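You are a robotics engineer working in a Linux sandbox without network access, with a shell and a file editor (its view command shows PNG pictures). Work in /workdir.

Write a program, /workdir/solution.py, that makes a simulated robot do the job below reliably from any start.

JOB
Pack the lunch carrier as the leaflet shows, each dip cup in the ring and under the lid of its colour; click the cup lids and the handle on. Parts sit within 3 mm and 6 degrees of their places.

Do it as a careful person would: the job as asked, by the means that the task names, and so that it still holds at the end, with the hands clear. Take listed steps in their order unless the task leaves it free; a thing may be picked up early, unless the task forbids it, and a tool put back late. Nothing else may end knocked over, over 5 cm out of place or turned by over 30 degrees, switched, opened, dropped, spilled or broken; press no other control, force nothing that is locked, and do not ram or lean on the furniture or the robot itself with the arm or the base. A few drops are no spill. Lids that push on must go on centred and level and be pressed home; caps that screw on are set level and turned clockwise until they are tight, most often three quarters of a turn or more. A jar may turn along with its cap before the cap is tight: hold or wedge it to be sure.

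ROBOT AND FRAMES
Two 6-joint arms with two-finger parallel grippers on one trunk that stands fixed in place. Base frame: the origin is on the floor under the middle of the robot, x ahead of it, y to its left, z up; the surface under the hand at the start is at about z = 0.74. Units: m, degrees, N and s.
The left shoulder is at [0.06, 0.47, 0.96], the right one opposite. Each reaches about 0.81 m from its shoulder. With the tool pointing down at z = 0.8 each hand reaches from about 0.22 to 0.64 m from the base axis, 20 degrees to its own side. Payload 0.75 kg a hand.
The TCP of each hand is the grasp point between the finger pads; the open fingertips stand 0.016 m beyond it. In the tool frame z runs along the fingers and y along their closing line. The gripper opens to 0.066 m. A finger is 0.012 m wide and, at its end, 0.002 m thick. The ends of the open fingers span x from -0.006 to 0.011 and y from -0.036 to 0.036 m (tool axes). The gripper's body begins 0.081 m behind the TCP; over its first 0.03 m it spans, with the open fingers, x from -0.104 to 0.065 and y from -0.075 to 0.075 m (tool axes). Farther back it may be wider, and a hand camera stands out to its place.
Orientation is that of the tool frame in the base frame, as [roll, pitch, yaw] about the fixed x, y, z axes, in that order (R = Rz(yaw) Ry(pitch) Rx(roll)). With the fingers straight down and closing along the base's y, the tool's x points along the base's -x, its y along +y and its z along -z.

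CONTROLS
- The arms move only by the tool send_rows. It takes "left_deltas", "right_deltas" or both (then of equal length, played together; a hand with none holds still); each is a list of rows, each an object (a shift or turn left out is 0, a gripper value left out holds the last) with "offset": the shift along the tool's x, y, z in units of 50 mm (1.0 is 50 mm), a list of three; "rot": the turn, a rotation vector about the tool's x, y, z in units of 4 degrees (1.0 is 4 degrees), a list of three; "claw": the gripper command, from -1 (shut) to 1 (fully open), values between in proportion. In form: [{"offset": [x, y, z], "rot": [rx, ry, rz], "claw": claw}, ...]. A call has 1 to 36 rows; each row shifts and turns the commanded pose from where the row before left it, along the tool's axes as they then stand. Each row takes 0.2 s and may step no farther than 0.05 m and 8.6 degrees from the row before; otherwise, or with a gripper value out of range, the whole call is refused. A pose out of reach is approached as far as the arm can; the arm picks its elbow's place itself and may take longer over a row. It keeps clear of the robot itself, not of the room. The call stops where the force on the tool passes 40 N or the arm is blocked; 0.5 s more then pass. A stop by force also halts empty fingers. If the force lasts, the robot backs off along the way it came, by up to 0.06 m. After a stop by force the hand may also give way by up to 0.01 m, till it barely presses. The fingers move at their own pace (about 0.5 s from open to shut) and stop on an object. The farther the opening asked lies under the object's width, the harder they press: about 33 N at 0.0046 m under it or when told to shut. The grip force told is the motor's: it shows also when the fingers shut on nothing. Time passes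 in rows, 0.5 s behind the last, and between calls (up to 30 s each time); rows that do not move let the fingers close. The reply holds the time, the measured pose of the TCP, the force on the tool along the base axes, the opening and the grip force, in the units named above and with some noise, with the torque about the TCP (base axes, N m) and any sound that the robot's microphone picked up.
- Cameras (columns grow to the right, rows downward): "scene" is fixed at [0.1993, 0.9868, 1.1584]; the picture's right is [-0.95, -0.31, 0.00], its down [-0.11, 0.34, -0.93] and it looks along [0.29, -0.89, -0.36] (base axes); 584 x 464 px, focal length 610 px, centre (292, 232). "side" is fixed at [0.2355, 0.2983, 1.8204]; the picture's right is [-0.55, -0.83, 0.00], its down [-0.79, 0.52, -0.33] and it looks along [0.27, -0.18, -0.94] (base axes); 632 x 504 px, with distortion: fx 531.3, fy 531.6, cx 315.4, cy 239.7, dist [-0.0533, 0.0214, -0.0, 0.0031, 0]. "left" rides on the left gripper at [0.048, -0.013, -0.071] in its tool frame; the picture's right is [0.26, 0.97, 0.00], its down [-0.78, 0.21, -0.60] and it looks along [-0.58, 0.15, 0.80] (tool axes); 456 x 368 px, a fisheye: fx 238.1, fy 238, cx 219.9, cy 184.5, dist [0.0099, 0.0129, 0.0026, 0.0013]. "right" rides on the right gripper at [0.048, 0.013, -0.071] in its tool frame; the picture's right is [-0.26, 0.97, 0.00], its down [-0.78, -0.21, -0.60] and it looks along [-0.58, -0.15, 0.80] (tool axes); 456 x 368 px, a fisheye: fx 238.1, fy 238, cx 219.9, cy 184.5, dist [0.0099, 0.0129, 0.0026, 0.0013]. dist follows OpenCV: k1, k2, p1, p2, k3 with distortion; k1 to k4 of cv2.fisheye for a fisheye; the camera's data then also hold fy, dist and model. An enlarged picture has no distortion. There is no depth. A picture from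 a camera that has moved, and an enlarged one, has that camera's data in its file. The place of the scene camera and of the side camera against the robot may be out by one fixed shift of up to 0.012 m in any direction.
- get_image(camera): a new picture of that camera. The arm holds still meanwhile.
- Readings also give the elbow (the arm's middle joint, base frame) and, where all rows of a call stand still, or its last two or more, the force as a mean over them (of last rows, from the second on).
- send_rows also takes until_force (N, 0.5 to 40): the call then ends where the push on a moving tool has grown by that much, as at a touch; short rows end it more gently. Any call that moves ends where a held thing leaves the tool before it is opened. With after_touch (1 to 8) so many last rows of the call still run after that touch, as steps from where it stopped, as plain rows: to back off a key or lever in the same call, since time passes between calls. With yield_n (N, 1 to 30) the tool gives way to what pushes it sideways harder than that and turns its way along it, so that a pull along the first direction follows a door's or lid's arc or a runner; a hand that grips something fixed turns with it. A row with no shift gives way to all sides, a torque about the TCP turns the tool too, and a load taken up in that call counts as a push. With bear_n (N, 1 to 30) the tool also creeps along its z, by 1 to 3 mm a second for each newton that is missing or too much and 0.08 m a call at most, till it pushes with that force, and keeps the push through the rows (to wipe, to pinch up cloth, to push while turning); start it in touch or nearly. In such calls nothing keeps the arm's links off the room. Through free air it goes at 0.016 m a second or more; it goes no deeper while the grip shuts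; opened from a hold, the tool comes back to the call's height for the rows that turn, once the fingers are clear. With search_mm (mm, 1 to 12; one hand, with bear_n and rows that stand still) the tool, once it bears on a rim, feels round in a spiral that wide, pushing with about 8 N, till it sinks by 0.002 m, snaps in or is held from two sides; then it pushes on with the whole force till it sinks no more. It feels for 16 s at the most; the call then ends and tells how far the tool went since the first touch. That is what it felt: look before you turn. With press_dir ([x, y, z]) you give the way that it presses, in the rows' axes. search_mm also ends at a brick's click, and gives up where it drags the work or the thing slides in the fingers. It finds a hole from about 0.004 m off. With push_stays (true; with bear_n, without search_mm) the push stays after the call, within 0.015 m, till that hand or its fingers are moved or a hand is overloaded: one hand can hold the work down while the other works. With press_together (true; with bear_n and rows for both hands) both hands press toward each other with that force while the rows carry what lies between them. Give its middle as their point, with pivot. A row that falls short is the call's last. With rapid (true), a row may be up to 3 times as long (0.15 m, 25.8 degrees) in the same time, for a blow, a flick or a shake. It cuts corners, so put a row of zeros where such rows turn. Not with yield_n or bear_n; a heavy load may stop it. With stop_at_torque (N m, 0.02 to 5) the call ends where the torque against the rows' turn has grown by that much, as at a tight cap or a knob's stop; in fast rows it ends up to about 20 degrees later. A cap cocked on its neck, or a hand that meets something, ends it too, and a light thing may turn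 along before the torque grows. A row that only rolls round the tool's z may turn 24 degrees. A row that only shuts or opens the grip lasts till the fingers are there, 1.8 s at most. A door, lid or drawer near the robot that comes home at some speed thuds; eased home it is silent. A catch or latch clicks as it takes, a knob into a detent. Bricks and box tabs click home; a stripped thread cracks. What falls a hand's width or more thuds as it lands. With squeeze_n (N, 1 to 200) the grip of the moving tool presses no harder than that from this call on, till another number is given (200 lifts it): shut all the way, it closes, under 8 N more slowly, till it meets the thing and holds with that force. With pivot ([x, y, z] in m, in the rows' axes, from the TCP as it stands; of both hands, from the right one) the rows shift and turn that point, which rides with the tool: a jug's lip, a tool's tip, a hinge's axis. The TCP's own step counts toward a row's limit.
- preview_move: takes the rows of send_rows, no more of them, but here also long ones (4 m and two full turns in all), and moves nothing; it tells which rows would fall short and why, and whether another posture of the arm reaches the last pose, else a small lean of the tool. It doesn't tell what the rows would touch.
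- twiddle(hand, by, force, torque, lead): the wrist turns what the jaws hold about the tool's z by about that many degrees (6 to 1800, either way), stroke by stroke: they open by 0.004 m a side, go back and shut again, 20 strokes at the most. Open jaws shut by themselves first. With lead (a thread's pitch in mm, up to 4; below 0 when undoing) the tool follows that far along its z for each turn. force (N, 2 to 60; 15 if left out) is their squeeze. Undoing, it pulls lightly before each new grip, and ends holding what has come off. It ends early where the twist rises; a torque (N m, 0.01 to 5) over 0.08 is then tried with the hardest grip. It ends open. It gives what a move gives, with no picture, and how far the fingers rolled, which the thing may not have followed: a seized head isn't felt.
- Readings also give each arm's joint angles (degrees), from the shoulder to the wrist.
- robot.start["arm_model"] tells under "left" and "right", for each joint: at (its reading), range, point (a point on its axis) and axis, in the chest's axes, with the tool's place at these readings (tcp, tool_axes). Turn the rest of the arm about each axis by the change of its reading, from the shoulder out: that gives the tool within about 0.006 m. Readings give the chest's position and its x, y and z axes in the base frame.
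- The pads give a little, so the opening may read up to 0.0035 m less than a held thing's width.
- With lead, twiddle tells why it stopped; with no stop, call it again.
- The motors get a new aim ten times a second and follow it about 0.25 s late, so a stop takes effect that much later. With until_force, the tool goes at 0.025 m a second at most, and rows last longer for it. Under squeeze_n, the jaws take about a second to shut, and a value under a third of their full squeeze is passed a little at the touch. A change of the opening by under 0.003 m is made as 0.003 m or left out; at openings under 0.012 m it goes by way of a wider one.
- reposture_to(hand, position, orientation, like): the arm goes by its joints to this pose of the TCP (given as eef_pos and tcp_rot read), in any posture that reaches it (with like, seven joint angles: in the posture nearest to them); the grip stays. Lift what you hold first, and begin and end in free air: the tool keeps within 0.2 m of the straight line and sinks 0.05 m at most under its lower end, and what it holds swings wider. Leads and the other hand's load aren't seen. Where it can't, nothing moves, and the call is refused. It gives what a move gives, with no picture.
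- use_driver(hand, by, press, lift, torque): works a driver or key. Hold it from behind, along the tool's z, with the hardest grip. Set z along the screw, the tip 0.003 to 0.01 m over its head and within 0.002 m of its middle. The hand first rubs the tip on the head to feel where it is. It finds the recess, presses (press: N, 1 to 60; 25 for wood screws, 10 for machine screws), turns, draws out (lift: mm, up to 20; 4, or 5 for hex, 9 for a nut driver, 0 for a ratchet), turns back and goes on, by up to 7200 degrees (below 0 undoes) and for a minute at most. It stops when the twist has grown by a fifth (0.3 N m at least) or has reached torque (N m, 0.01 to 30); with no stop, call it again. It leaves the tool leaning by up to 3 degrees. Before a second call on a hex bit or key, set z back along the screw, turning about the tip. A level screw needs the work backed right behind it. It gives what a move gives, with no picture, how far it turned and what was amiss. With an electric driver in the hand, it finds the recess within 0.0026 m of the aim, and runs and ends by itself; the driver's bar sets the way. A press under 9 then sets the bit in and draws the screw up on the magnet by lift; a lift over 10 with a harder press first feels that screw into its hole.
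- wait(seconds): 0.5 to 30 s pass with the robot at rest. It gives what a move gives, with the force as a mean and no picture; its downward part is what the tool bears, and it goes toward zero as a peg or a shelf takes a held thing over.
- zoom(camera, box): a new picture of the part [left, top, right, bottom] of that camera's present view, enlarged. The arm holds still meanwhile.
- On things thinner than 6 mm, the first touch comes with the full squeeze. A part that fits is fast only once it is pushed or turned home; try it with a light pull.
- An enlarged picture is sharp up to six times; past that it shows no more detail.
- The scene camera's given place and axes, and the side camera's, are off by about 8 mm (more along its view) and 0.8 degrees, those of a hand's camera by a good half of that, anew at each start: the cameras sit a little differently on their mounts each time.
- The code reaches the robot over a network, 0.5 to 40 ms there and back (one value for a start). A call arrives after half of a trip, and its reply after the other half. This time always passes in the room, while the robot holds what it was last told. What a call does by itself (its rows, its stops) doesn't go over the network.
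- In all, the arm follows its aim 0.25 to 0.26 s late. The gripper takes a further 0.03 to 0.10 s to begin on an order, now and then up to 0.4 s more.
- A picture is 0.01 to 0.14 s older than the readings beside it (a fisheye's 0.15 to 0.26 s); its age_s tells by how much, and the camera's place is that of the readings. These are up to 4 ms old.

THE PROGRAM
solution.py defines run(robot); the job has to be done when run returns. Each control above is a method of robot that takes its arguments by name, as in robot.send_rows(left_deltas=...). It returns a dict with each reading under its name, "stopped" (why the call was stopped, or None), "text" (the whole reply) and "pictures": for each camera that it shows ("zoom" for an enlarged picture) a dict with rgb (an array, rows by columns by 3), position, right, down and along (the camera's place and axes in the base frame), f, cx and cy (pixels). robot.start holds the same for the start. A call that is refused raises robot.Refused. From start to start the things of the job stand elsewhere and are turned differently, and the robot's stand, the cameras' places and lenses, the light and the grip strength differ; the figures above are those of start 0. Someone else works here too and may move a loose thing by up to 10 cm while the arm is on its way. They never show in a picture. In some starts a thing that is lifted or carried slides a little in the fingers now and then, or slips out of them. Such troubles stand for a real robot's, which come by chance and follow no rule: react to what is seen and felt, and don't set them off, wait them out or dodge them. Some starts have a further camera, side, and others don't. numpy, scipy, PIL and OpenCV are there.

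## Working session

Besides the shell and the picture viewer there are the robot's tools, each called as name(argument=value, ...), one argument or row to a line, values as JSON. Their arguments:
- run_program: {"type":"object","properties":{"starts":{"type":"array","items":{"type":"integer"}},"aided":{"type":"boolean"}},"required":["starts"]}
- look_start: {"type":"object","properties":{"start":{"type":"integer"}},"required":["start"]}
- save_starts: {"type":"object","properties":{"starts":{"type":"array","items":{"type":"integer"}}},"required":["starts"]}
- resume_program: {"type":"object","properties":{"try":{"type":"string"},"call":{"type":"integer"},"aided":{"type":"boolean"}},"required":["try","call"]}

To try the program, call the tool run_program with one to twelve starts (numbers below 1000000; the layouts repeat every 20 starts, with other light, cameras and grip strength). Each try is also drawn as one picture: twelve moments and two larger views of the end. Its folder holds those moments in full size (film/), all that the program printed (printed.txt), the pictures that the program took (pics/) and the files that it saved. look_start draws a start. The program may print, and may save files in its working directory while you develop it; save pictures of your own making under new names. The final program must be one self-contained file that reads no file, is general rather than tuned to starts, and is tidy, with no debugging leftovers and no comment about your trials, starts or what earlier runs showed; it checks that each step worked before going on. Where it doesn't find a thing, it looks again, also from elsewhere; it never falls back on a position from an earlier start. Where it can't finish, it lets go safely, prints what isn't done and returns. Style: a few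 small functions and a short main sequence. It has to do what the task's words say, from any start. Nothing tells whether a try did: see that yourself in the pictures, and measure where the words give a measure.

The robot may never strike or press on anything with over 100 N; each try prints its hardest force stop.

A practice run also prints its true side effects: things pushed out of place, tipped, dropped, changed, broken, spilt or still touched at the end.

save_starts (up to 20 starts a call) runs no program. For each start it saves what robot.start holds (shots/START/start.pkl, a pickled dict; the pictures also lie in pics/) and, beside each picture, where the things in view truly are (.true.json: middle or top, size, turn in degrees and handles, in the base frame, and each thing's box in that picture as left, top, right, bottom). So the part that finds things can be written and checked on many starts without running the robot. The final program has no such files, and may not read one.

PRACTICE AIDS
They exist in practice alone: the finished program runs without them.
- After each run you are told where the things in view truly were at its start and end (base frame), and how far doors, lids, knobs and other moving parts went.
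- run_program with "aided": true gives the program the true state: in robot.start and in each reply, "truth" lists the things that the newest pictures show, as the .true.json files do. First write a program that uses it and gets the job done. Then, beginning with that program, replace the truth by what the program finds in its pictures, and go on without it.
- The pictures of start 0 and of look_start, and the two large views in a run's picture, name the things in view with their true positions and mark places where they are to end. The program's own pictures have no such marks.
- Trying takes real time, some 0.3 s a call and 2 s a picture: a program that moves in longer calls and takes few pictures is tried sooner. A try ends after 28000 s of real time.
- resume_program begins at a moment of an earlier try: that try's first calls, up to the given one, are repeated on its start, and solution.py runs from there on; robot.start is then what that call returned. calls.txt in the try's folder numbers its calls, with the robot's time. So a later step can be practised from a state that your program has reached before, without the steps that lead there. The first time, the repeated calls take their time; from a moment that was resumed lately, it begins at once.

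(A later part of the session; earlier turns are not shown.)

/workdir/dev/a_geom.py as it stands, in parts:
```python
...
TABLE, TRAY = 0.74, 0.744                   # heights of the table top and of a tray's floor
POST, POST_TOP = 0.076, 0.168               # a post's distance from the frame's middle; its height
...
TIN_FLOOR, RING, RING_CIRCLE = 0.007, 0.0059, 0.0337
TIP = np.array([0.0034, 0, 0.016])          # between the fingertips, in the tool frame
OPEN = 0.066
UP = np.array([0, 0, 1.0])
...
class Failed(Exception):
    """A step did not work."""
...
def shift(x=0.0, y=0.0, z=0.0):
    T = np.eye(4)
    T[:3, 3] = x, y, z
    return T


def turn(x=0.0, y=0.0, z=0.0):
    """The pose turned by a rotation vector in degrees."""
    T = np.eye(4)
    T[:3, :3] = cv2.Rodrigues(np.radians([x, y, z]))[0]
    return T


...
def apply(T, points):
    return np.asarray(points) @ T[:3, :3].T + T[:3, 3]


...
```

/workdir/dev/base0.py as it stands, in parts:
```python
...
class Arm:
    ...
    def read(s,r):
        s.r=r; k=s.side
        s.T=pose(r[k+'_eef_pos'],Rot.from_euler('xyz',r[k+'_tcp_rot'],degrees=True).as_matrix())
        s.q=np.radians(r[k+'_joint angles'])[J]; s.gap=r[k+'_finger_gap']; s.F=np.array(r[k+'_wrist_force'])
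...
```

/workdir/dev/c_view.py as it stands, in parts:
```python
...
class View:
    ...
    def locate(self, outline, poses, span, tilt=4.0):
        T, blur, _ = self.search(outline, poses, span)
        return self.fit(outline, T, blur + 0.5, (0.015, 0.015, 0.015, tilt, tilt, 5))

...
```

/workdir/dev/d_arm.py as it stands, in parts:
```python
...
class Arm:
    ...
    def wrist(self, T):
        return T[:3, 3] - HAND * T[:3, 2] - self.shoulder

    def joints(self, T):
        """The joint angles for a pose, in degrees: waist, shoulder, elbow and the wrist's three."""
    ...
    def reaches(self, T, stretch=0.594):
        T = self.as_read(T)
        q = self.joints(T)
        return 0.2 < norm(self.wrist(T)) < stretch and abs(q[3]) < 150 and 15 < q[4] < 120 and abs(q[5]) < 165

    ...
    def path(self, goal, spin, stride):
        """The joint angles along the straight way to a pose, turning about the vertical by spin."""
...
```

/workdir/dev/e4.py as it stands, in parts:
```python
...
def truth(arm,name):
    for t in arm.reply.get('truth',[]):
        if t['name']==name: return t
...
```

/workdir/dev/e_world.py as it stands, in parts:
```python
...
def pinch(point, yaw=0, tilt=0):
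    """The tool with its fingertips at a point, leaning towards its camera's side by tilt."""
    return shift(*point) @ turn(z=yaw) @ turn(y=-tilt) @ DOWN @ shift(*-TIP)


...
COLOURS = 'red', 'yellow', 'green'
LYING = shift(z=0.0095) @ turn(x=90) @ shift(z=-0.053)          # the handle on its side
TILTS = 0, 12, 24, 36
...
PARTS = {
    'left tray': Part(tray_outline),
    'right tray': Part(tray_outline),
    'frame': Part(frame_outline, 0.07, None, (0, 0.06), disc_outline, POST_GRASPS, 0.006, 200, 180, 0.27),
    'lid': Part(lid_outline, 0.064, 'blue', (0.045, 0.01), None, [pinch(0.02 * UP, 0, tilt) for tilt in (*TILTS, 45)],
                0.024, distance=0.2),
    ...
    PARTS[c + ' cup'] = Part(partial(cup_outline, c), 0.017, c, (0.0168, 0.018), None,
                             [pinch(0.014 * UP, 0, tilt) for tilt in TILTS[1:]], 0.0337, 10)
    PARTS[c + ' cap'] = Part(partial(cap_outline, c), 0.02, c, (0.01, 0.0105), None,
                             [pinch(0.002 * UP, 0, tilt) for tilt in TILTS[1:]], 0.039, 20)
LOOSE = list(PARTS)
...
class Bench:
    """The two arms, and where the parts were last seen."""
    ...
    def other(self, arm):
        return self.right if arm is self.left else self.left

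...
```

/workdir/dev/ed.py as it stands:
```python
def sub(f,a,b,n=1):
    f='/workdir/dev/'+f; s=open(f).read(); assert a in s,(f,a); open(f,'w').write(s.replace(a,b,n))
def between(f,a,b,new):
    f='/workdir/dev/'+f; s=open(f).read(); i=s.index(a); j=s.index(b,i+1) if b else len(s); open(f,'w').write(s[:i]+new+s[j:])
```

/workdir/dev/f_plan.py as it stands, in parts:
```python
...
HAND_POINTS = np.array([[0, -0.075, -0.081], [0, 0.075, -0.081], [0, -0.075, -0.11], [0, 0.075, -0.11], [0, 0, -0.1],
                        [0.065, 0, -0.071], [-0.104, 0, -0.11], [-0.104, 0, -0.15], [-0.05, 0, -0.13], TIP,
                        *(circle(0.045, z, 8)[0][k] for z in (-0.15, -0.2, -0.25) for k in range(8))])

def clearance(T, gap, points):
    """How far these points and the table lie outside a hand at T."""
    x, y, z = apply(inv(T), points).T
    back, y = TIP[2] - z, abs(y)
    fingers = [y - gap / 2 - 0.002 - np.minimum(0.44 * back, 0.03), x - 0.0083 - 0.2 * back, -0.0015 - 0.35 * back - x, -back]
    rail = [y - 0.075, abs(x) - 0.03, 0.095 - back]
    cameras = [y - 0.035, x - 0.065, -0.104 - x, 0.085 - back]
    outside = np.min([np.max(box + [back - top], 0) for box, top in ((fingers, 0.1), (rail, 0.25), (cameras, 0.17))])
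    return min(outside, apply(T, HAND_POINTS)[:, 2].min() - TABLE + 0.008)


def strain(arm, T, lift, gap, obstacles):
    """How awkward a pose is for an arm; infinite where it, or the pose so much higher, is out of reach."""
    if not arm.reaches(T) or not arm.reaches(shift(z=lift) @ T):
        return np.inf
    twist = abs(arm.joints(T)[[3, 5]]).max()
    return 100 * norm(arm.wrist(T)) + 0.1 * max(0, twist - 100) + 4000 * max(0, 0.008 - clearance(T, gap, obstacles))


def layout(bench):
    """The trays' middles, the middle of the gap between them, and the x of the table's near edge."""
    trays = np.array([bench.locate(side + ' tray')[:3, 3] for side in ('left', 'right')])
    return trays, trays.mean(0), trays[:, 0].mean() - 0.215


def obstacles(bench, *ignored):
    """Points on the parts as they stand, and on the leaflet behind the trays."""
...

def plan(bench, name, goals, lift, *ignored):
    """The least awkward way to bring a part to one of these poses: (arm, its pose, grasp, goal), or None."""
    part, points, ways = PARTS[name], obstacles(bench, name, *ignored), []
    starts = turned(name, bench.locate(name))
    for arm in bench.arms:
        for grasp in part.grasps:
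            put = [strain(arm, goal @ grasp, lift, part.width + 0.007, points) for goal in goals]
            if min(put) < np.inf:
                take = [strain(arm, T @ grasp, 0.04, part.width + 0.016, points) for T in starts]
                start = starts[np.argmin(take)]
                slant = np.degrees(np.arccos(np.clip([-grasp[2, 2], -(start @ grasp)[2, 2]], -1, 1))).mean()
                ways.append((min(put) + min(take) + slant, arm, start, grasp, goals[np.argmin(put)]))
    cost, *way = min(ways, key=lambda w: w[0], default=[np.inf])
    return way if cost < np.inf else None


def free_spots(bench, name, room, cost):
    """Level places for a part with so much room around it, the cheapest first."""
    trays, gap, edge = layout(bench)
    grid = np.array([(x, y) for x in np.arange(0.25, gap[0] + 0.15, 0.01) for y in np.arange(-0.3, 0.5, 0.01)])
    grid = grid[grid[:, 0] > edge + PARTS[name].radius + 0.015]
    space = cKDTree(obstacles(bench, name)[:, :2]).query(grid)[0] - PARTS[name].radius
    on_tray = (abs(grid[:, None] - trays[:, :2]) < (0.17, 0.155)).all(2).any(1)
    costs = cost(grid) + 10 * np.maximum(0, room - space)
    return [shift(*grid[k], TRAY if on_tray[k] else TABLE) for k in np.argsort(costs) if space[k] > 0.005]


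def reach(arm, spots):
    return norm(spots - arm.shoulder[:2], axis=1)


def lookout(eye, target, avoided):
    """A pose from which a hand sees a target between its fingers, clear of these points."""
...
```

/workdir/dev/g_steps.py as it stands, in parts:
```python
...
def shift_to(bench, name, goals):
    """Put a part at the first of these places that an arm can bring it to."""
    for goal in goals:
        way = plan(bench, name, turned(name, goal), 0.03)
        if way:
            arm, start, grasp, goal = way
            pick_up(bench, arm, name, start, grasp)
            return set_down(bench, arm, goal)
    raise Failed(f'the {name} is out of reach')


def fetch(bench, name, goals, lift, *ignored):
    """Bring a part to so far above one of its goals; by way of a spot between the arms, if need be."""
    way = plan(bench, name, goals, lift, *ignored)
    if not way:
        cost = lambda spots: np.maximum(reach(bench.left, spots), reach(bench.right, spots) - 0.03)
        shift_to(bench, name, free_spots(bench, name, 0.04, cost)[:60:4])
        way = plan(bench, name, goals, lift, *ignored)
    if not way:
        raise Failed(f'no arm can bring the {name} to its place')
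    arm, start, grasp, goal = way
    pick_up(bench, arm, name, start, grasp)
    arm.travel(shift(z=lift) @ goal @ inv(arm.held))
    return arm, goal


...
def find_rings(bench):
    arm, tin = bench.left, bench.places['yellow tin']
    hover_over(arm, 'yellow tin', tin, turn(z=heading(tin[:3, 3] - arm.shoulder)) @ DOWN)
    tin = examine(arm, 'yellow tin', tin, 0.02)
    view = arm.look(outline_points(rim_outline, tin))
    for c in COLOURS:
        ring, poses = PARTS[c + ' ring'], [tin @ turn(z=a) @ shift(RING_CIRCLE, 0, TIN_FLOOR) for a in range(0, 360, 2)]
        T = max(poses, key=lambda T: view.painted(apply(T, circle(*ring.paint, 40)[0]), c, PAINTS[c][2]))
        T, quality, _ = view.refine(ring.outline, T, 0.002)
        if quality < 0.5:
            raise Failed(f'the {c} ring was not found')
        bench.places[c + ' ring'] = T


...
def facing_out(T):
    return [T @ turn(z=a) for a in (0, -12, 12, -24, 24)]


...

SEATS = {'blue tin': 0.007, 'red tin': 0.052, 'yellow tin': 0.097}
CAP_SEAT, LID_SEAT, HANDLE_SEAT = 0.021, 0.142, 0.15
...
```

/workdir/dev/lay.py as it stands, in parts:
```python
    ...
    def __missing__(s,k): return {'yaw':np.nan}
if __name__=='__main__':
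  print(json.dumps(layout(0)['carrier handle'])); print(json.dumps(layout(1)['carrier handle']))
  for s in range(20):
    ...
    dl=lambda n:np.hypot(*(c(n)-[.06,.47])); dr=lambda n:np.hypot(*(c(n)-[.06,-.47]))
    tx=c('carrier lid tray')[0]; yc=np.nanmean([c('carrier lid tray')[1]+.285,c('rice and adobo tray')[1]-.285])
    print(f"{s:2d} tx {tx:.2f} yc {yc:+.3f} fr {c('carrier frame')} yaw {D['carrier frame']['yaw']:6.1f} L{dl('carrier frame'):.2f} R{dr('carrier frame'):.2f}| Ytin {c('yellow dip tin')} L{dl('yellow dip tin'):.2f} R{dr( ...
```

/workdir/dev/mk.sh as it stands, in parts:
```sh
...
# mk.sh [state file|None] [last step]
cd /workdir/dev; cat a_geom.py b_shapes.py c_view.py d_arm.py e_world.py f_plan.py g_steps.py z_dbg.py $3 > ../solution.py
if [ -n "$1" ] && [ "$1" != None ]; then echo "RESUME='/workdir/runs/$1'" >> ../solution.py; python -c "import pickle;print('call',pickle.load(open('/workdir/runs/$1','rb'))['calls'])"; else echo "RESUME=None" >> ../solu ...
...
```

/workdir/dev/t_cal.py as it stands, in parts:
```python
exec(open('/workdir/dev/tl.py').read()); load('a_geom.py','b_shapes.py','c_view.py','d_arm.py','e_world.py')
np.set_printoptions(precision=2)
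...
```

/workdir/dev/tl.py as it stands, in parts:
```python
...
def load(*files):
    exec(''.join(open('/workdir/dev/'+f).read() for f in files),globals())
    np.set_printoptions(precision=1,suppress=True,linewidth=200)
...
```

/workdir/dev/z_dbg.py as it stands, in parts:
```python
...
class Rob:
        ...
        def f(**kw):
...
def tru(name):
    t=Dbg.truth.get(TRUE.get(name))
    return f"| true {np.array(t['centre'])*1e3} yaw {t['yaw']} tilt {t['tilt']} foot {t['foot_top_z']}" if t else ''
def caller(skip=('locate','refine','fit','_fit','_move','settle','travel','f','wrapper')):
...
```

```bash
cd /workdir/dev; python - <<'E'
from ed import *
between('f_plan.py',"def clearance","def layout",'''def clearance(T, gap, points):
    """How far these points and the table lie outside a hand at T, whose body is taken a little larger."""
    x, y, z = apply(inv(T), points).T
    back, y = TIP[2] - z, abs(y)
    fingers = [y - gap / 2 - 0.002 - np.minimum(0.44 * back, 0.03), x - 0.0083 - 0.2 * back, -0.0015 - 0.35 * back - x, -back]
    rail = [y - 0.083, abs(x) - 0.04, 0.087 - back]
    cameras = [y - 0.043, x - 0.073, -0.112 - x, 0.08 - back]
    outside = np.min([np.max(box + [back - top], 0) for box, top in ((fingers, 0.1), (rail, 0.3), (cameras, 0.18))])
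    return min(outside, apply(T, HAND_POINTS)[:, 2].min() - TABLE - 0.008)


def strain(arm, T, lift, gap, obstacles):
    """How awkward it is for an arm to be at a pose, back off from it and rise by lift; infinite if it cannot."""
    if not arm.reaches(T) or not arm.reaches(shift(z=lift) @ T):
        return np.inf
    room = min(clearance(T, gap, obstacles), clearance(T @ shift(z=-0.05), OPEN, obstacles))
    twist, slant = abs(arm.joints(T)[[3, 5]]).max(), np.degrees(np.arccos(np.clip(-T[2, 2], -1, 1)))
    cost = 100 * norm(arm.wrist(T)) + 0.1 * max(0, twist - 100) + 0.5 * slant + 2000 * max(0, 0.012 - room)
    return cost if room > 0.002 else np.inf


''')
sub('f_plan.py',"[-0.05, 0, -0.13], TIP,","[-0.05, 0, -0.13],")
between('f_plan.py',"def plan","def free_spots",'''def plan(bench, name, goals, lift, *ignored):
    """The least awkward way to bring a part to one of these poses: (arm, its pose, grasp, goal), or None."""
    part, points, ways = PARTS[name], obstacles(bench, name, *ignored), []
    starts = turned(name, bench.locate(name))
    for arm, grasp in product(bench.arms, part.grasps):
        put = [strain(arm, goal @ grasp, lift, part.width + 0.007, points) for goal in goals]
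        if min(put) < np.inf:
            take = [strain(arm, T @ grasp, 0.04, part.width + 0.016, points) for T in starts]
            ways.append((min(put) + min(take), arm, starts[np.argmin(take)], grasp, goals[np.argmin(put)]))
    cost, *way = min(ways, key=lambda w: w[0], default=[np.inf])
    return way if cost < np.inf else None


def relay_spots(bench, name):
    """Free places at which both arms can take a part, the easiest first."""
    part, points = PARTS[name], obstacles(bench, name)
    near = lambda spots: np.maximum(*(reach(arm, spots) for arm in bench.arms))
    spots = free_spots(bench, name, 0.015, near)[:450:3]
    costs = [sum(min(strain(arm, T @ grasp, 0.04, part.width + 0.016, points)
                     for T in turned(name, spot) for grasp in part.grasps) for arm in bench.arms) for spot in spots]
    return [spots[k] for k in np.argsort(costs)[:8] if costs[k] < np.inf]


''')
between('g_steps.py',"        cost = lambda spots: np.maximum(reach(bench.left","        way = plan","        shift_to(bench, name, relay_spots(bench, name))\n")
sub('e_world.py',"[pinch(0.014 * UP, 0, tilt) for tilt in TILTS[1:]]","[pinch(0.014 * UP, 0, tilt) for tilt in TILTS]")
sub('e_world.py',"[pinch(0.002 * UP, 0, tilt) for tilt in TILTS[1:]]","[pinch(0.002 * UP, 0, tilt) for tilt in TILTS]")
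E
cat > t_plan.py <<'E'
import sys; sys.path.insert(0,'/workdir/dev')
exec(open('/workdir/dev/tl.py').read()); load('a_geom.py','b_shapes.py','c_view.py','d_arm.py','e_world.py','f_plan.py','g_steps.py')
from lay import layout as truth
TRUE={'left tray':'rice and adobo tray','right tray':'carrier lid tray','frame':'carrier frame','lid':'carrier lid','handle':'carrier handle','blue tin':'blue rice tin','red tin':'red adobo tin','yellow tin':'yellow dip tin',**{c+' cup':c+' dip cup' for c in COLOURS},**{c+' cap':c+' cup lid' for c in COLOURS}}
class R: pass
def bench_of(s):
    r=R(); r.start=pickle.load(open(f'/workdir/shots/{s}/start.pkl','rb')); b=Bench(r); D=truth(s)
    for n,t in TRUE.items():
        if t not in D: print('missing',n); continue
        t=D[t]; T=shift(*t['centre'][:2],t['foot_top_z'][0])@turn(z=t['yaw'])
        if 'tray' in n: T=shift(*T[:3,3])
        if n=='handle' and t['tilt']>45: T=T@shift(y=-.022)@LYING
        b.places[n]=T
    return b
def tl_(T): return np.degrees(np.arccos(np.clip(-T[2,2],-1,1)))
def show(b,name,w,ign):
    arm,st,g,goal=w; p=obstacles(b,name,*ign); W=PARTS[name].width
    out.append(f"{name.replace(' ','')[:1]+name.split()[-1][:3]}:{arm.side[0].upper()}{tl_(st@g):.0f}/{tl_(goal@g):.0f}({clearance(st@g,W+.016,p)*1e3:.0f},{clearance(goal@g,W+.007,p)*1e3:.0f})")
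def shift_to(b,name,goals):
    for goal in goals:
        w=plan(b,name,turned(name,goal),.03)
        if w: show(b,name,w,()); b.places[name]=w[3]; out[-1]+=f'->{w[3][0,3]:.2f},{w[3][1,3]:.2f}'; return
    raise Failed(name+' no shift')
def bring(b,name,goals,lift,*ign,watch=False):
    w=plan(b,name,goals,lift,*ign)
    if not w:
        shift_to(b,name,relay_spots(b,name)); w=plan(b,name,goals,lift,*ign)
    if not w: raise Failed(name+' no way')
    show(b,name,w,ign); b.places[name]=w[3]; arm,st,g,goal=w
    if watch:
        hand=np.concatenate([apply(T,HAND_POINTS) for T in (shift(z=lift)@goal@g,goal@g)]); T=lookout(b.other(arm),apply(b.places['frame'],.15*UP),hand)
        out[-1]+=f'w{clearance(T,OPEN,hand)*1e3:.0f}'
def attempt(f,*a,**k):
    try: f(*a,**k)
    except Failed as e: out.append('!!'+str(e).upper())
if __name__=='__main__':
  for s in map(int,sys.argv[1:]):
    t0=time.time(); b=bench_of(s); out=[]; attempt(place_frame,b); F=b.places['frame']
    for n in SEATS: attempt(bring,b,n,turned(n,F@shift(z=SEATS[n])),POST_TOP-SEATS[n]-.0334+.05,watch=True)
    print(s,*out); keep=dict(b.places)
    for flip in 0,180:
        out=[]; b.places=dict(keep)
        for c,a in zip(COLOURS,(210,90,330)): b.places[c+' ring']=F@turn(z=a+flip)@shift(RING_CIRCLE,0,.104)
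        for c in COLOURS: attempt(bring,b,c+' cup',facing_out(b.places[c+' ring']),.075,c+' ring')
        for c in COLOURS: attempt(bring,b,c+' cap',facing_out(b.places[c+' ring']@shift(z=CAP_SEAT)),.065,c+' ring',c+' cup')
        print('   ',*out)
    out=[]; attempt(bring,b,'lid',turned('lid',F@shift(z=LID_SEAT)),.06,watch=True); attempt(bring,b,'handle',turned('handle',F@shift(z=HANDLE_SEAT)),.06,watch=True)
    print('   ',*out,f'{time.time()-t0:.0f}s',flush=True)
E
export OMP_NUM_THREADS=1; (python t_plan.py 0 1 2 3 4 5 6 7 8 9 > /tmp/a.txt 2>&1 &  python t_plan.py 10 11 12 13 14 15 16 17 18 19 > /tmp/b.txt 2>&1; wait); cat /tmp/a.txt /tmp/b.txt
```

```text
0 ffra:L0/0(108,122)->0.40,0.10 btin:L0/0(26,17)w56 rtin:L0/0(87,17)w56 ytin:L12/12(15,25)w49
    rcup:L12/12(16,6) ycup:L24/24(14,10) gcup:L12/12(55,6) rcap:L0/0(48,4) ycap:R0/0(15,21)->0.41,-0.09 ycap:L24/24(12,10) gcap:R24/24(15,16)->0.41,-0.09 gcap:L24/24(12,8)
    rcup:L12/12(16,6) ycup:L0/0(15,2) gcup:L12/12(55,6) rcap:L0/0(48,4) ycap:R36/36(13,6) gcap:R24/24(15,16)->0.41,-0.09 gcap:L24/24(12,7)
    llid:R36/36(32,19)w58 hhan:R45/45(45,15)w56 50s
1 ffra:L0/0(115,118)->0.31,0.06 btin:L0/0(26,17)w55 rtin:L0/0(87,17)w55 ytin:R0/0(16,29)w58
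    rcup:L12/12(12,6) ycup:L12/12(32,7) gcup:L12/12(30,6) rcap:L0/0(32,4) ycap:R0/0(11,4) gcap:R24/24(30,7)
    rcup:L12/12(12,6) ycup:L0/0(30,2) gcup:L12/12(30,6) rcap:L0/0(32,4) ycap:R24/24(13,10) gcap:R24/24(30,4)
    llid:R12/12(42,22)w37 hhan:R0/90(33,8)w127 2s
missing left tray
Traceback (most recent call last):
  File "/workdir/dev/t_plan.py", line 38, in <module>
    t0=time.time(); b=bench_of(s); out=[]; attempt(place_frame,b); F=b.places['frame']
                                           ~~~~~~~^^^^^^^^^^^^^^^
  File "/workdir/dev/t_plan.py", line 34, in attempt
    try: f(*a,**k)
         ~^^^^^^^^
  File "<string>", line 934, in place_frame
  File "<string>", line 806, in free_spots
  File "<string>", line 767, in layout
  File "<string>", line 731, in locate
  File "<string>", line 717, in find
  File "<string>", line 511, in park
  File "<string>", line 506, in travel
  File "<string>", line 498, in move
  File "<string>", line 474, in send
AttributeError: 'R' object has no attribute 'send_rows'
10 ffra:L0/0(115,120)->0.35,0.15 btin:L0/0(26,17)w56 rtin:L0/0(87,17)w56 ytin:L0/0(16,29)w56
    rcup:L12/12(12,6) ycup:L12/12(18,7) gcup:L12/12(43,6) rcap:L0/0(37,4) ycap:R0/0(12,16)->0.34,-0.02 ycap:L12/12(20,8) gcap:R12/12(12,12)->0.34,-0.02 gcap:L0/0(14,4)
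    rcup:L12/12(12,6) ycup:L0/0(12,2) gcup:L12/12(43,6) rcap:L0/0(37,4) ycap:R0/0(12,16)->0.34,-0.02 ycap:L0/0(14,4) gcap:R12/12(12,12)->0.34,-0.02 gcap:L12/12(20,7)
    llid:L36/36(26,18)w53 hhan:R45/45(45,15)w57 63s
11 ffra:L0/0(115,115)->0.31,0.15 btin:L0/0(26,17)w55 rtin:L0/0(87,17)w55 ytin:L0/0(41,29)w37
    rcup:L12/12(21,6) ycup:L12/12(33,7) gcup:L12/12(31,6) rcap:L0/0(13,4) ycap:R0/0(16,15)->0.29,-0.03 ycap:L12/12(12,8) gcap:R12/12(13,20)->0.29,-0.03 gcap:L0/0(13,4)
    rcup:L12/12(21,6) ycup:L0/0(21,2) gcup:L12/12(31,6) rcap:L0/0(13,4) ycap:R0/0(16,15)->0.29,-0.03 ycap:L0/0(13,4) gcap:R12/12(13,20)->0.29,-0.03 gcap:L12/12(12,7)
    llid:L36/36(26,18)w52 hhan:R45/45(45,15)w56 73s
12 ffra:L12/12(116,128)->0.40,0.06 btin:L0/0(26,17)w57 rtin:L0/0(87,17)w57 ytin:R12/12(25,25)w57
    rcup:L12/12(25,6) ycup:L24/24(16,10) gcup:L12/12(16,6) rcap:L0/0(12,4) ycap:R0/0(14,16)->0.41,-0.13 ycap:L36/36(4,7) gcap:R12/12(15,20)->0.41,-0.13 !!GREEN CAP NO WAY
    rcup:L12/12(25,6) ycup:L0/0(13,2) gcup:L12/12(16,6) rcap:L0/0(12,4) ycap:R36/36(3,8) gcap:R12/12(15,20)->0.41,-0.13 gcap:L36/36(4,6)
    llid:R24/24(28,20)w43 hhan:R30/30(52,16)w49 33s
13 ffra:L0/0(113,122)->0.35,0.10 btin:L0/0(26,17)w56 rtin:L0/0(91,17)w56 ytin:L12/12(17,25)w38
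    rcup:L12/12(10,6) ycup:L24/24(12,10) gcup:L12/12(12,6) rcap:L0/0(56,4) ycap:R0/0(26,15)->0.34,-0.08 ycap:L12/12(12,8) gcap:R12/12(18,20)->0.34,-0.08 gcap:L12/12(12,7)
    rcup:L12/12(10,6) ycup:L0/0(15,2) gcup:L12/12(12,6) rcap:L0/0(56,4) ycap:R36/36(13,8) gcap:R12/12(18,20)->0.34,-0.08 gcap:L12/12(12,7)
    llid:R24/24(66,20)w43 hhan:R0/90(45,9)w126 41s
14 ffra:L0/0(115,131)->0.34,0.10 btin:L0/0(24,17)w56 rtin:L0/0(57,17)w56 ytin:L12/12(14,25)w37
    rcup:L12/12(22,6) ycup:L12/12(19,7) gcup:L12/12(32,6) rcap:L0/0(67,4) ycap:R0/0(12,15)->0.34,-0.08 ycap:L12/12(12,8) gcap:R12/12(18,20)->0.34,-0.08 gcap:L12/12(12,7)
    rcup:L12/12(22,6) ycup:L0/0(17,2) gcup:L12/12(32,6) rcap:L0/0(67,4) ycap:R36/36(12,8) gcap:R12/12(18,20)->0.34,-0.08 gcap:L12/12(12,7)
    llid:R24/24(48,20)w43 hhan:R0/90(65,9)w125 42s
15 ffra:L0/0(115,115)->0.31,0.05 btin:L0/0(26,17)w56 rtin:L0/0(87,17)w56 ytin:R0/0(16,29)w56
    rcup:L12/12(25,6) ycup:L24/24(30,10) gcup:L12/12(30,6) rcap:L0/0(32,4) ycap:R0/0(11,4) gcap:R24/24(22,7)
    rcup:L12/12(25,6) ycup:L0/0(24,2) gcup:L12/12(30,6) rcap:L0/0(32,4) ycap:R24/24(15,10) gcap:R24/24(22,8)
    llid:R12/12(55,22)w44 hhan:R0/90(34,8)w126 2s
16 ffra:L0/0(110,142)->0.40,0.06 btin:L0/0(26,17)w56 rtin:L0/0(87,17)w56 ytin:R12/12(25,25)w57
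    rcup:L12/12(20,6) ycup:L24/24(30,10) gcup:L12/12(33,6) rcap:L0/0(38,4) ycap:R0/0(12,14)->0.40,-0.11 ycap:L36/36(10,7) gcap:R12/12(14,13)->0.40,-0.11 !!GREEN CAP NO WAY
    rcup:L12/12(20,6) ycup:L0/0(18,2) gcup:L12/12(33,6) rcap:L0/0(38,4) ycap:R36/36(14,8) gcap:R12/12(14,13)->0.40,-0.11 gcap:L36/36(10,6)
    llid:R24/24(46,20)w43 hhan:R30/30(52,16)w49 39s
17 ffra:L0/0(76,129)->0.31,0.05 btin:L0/0(26,17)w55 rtin:L0/0(87,17)w55 ytin:R0/0(16,29)w56
    rcup:L12/12(12,6) ycup:L24/24(30,10) gcup:L12/12(19,6) rcap:L0/0(14,4) ycap:R0/0(15,4) gcap:R24/24(19,7)
    rcup:L12/12(12,6) ycup:L0/0(24,2) gcup:L12/12(19,6) rcap:L0/0(14,4) ycap:R24/24(12,10) gcap:R24/24(19,8)
    llid:R12/12(53,22)w45 hhan:R15/15(55,20)w48 2s
18 ffra:L0/0(115,129)->0.31,0.00 btin:L0/0(26,17)w56 rtin:L0/0(87,17)w56 ytin:R0/0(16,29)w56
    rcup:L12/12(11,6) ycup:L24/24(23,10) gcup:L12/12(30,6) rcap:L0/0(26,4) ycap:R0/0(15,4) gcap:R0/0(12,4)
    rcup:L12/12(11,6) ycup:L0/0(24,2) gcup:L12/12(30,6) rcap:L0/0(26,4) ycap:R12/12(19,8) gcap:R0/0(12,4)
    llid:R0/0(61,26)w44 hhan:R0/0(33,24)w47 2s
19 ffra:L0/0(113,120)->0.31,0.15 btin:L0/0(26,17)w58 rtin:L0/0(87,17)w58 ytin:L0/0(41,29)w40
    rcup:L12/12(21,6) ycup:L12/12(12,7) gcup:L12/12(33,6) rcap:L0/0(13,4) ycap:R0/0(21,15)->0.29,-0.03 ycap:L12/12(12,8) gcap:R0/0(7,15)->0.29,-0.03 gcap:L0/0(13,4)
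    rcup:L12/12(21,6) ycup:L0/0(12,2) gcup:L12/12(33,6) rcap:L0/0(13,4) ycap:R0/0(21,15)->0.29,-0.03 ycap:L0/0(13,4) gcap:R0/0(7,15)->0.29,-0.03 gcap:L12/12(12,7)
    llid:L36/36(26,18)w55 hhan:R0/90(72,9)w126 62s
```

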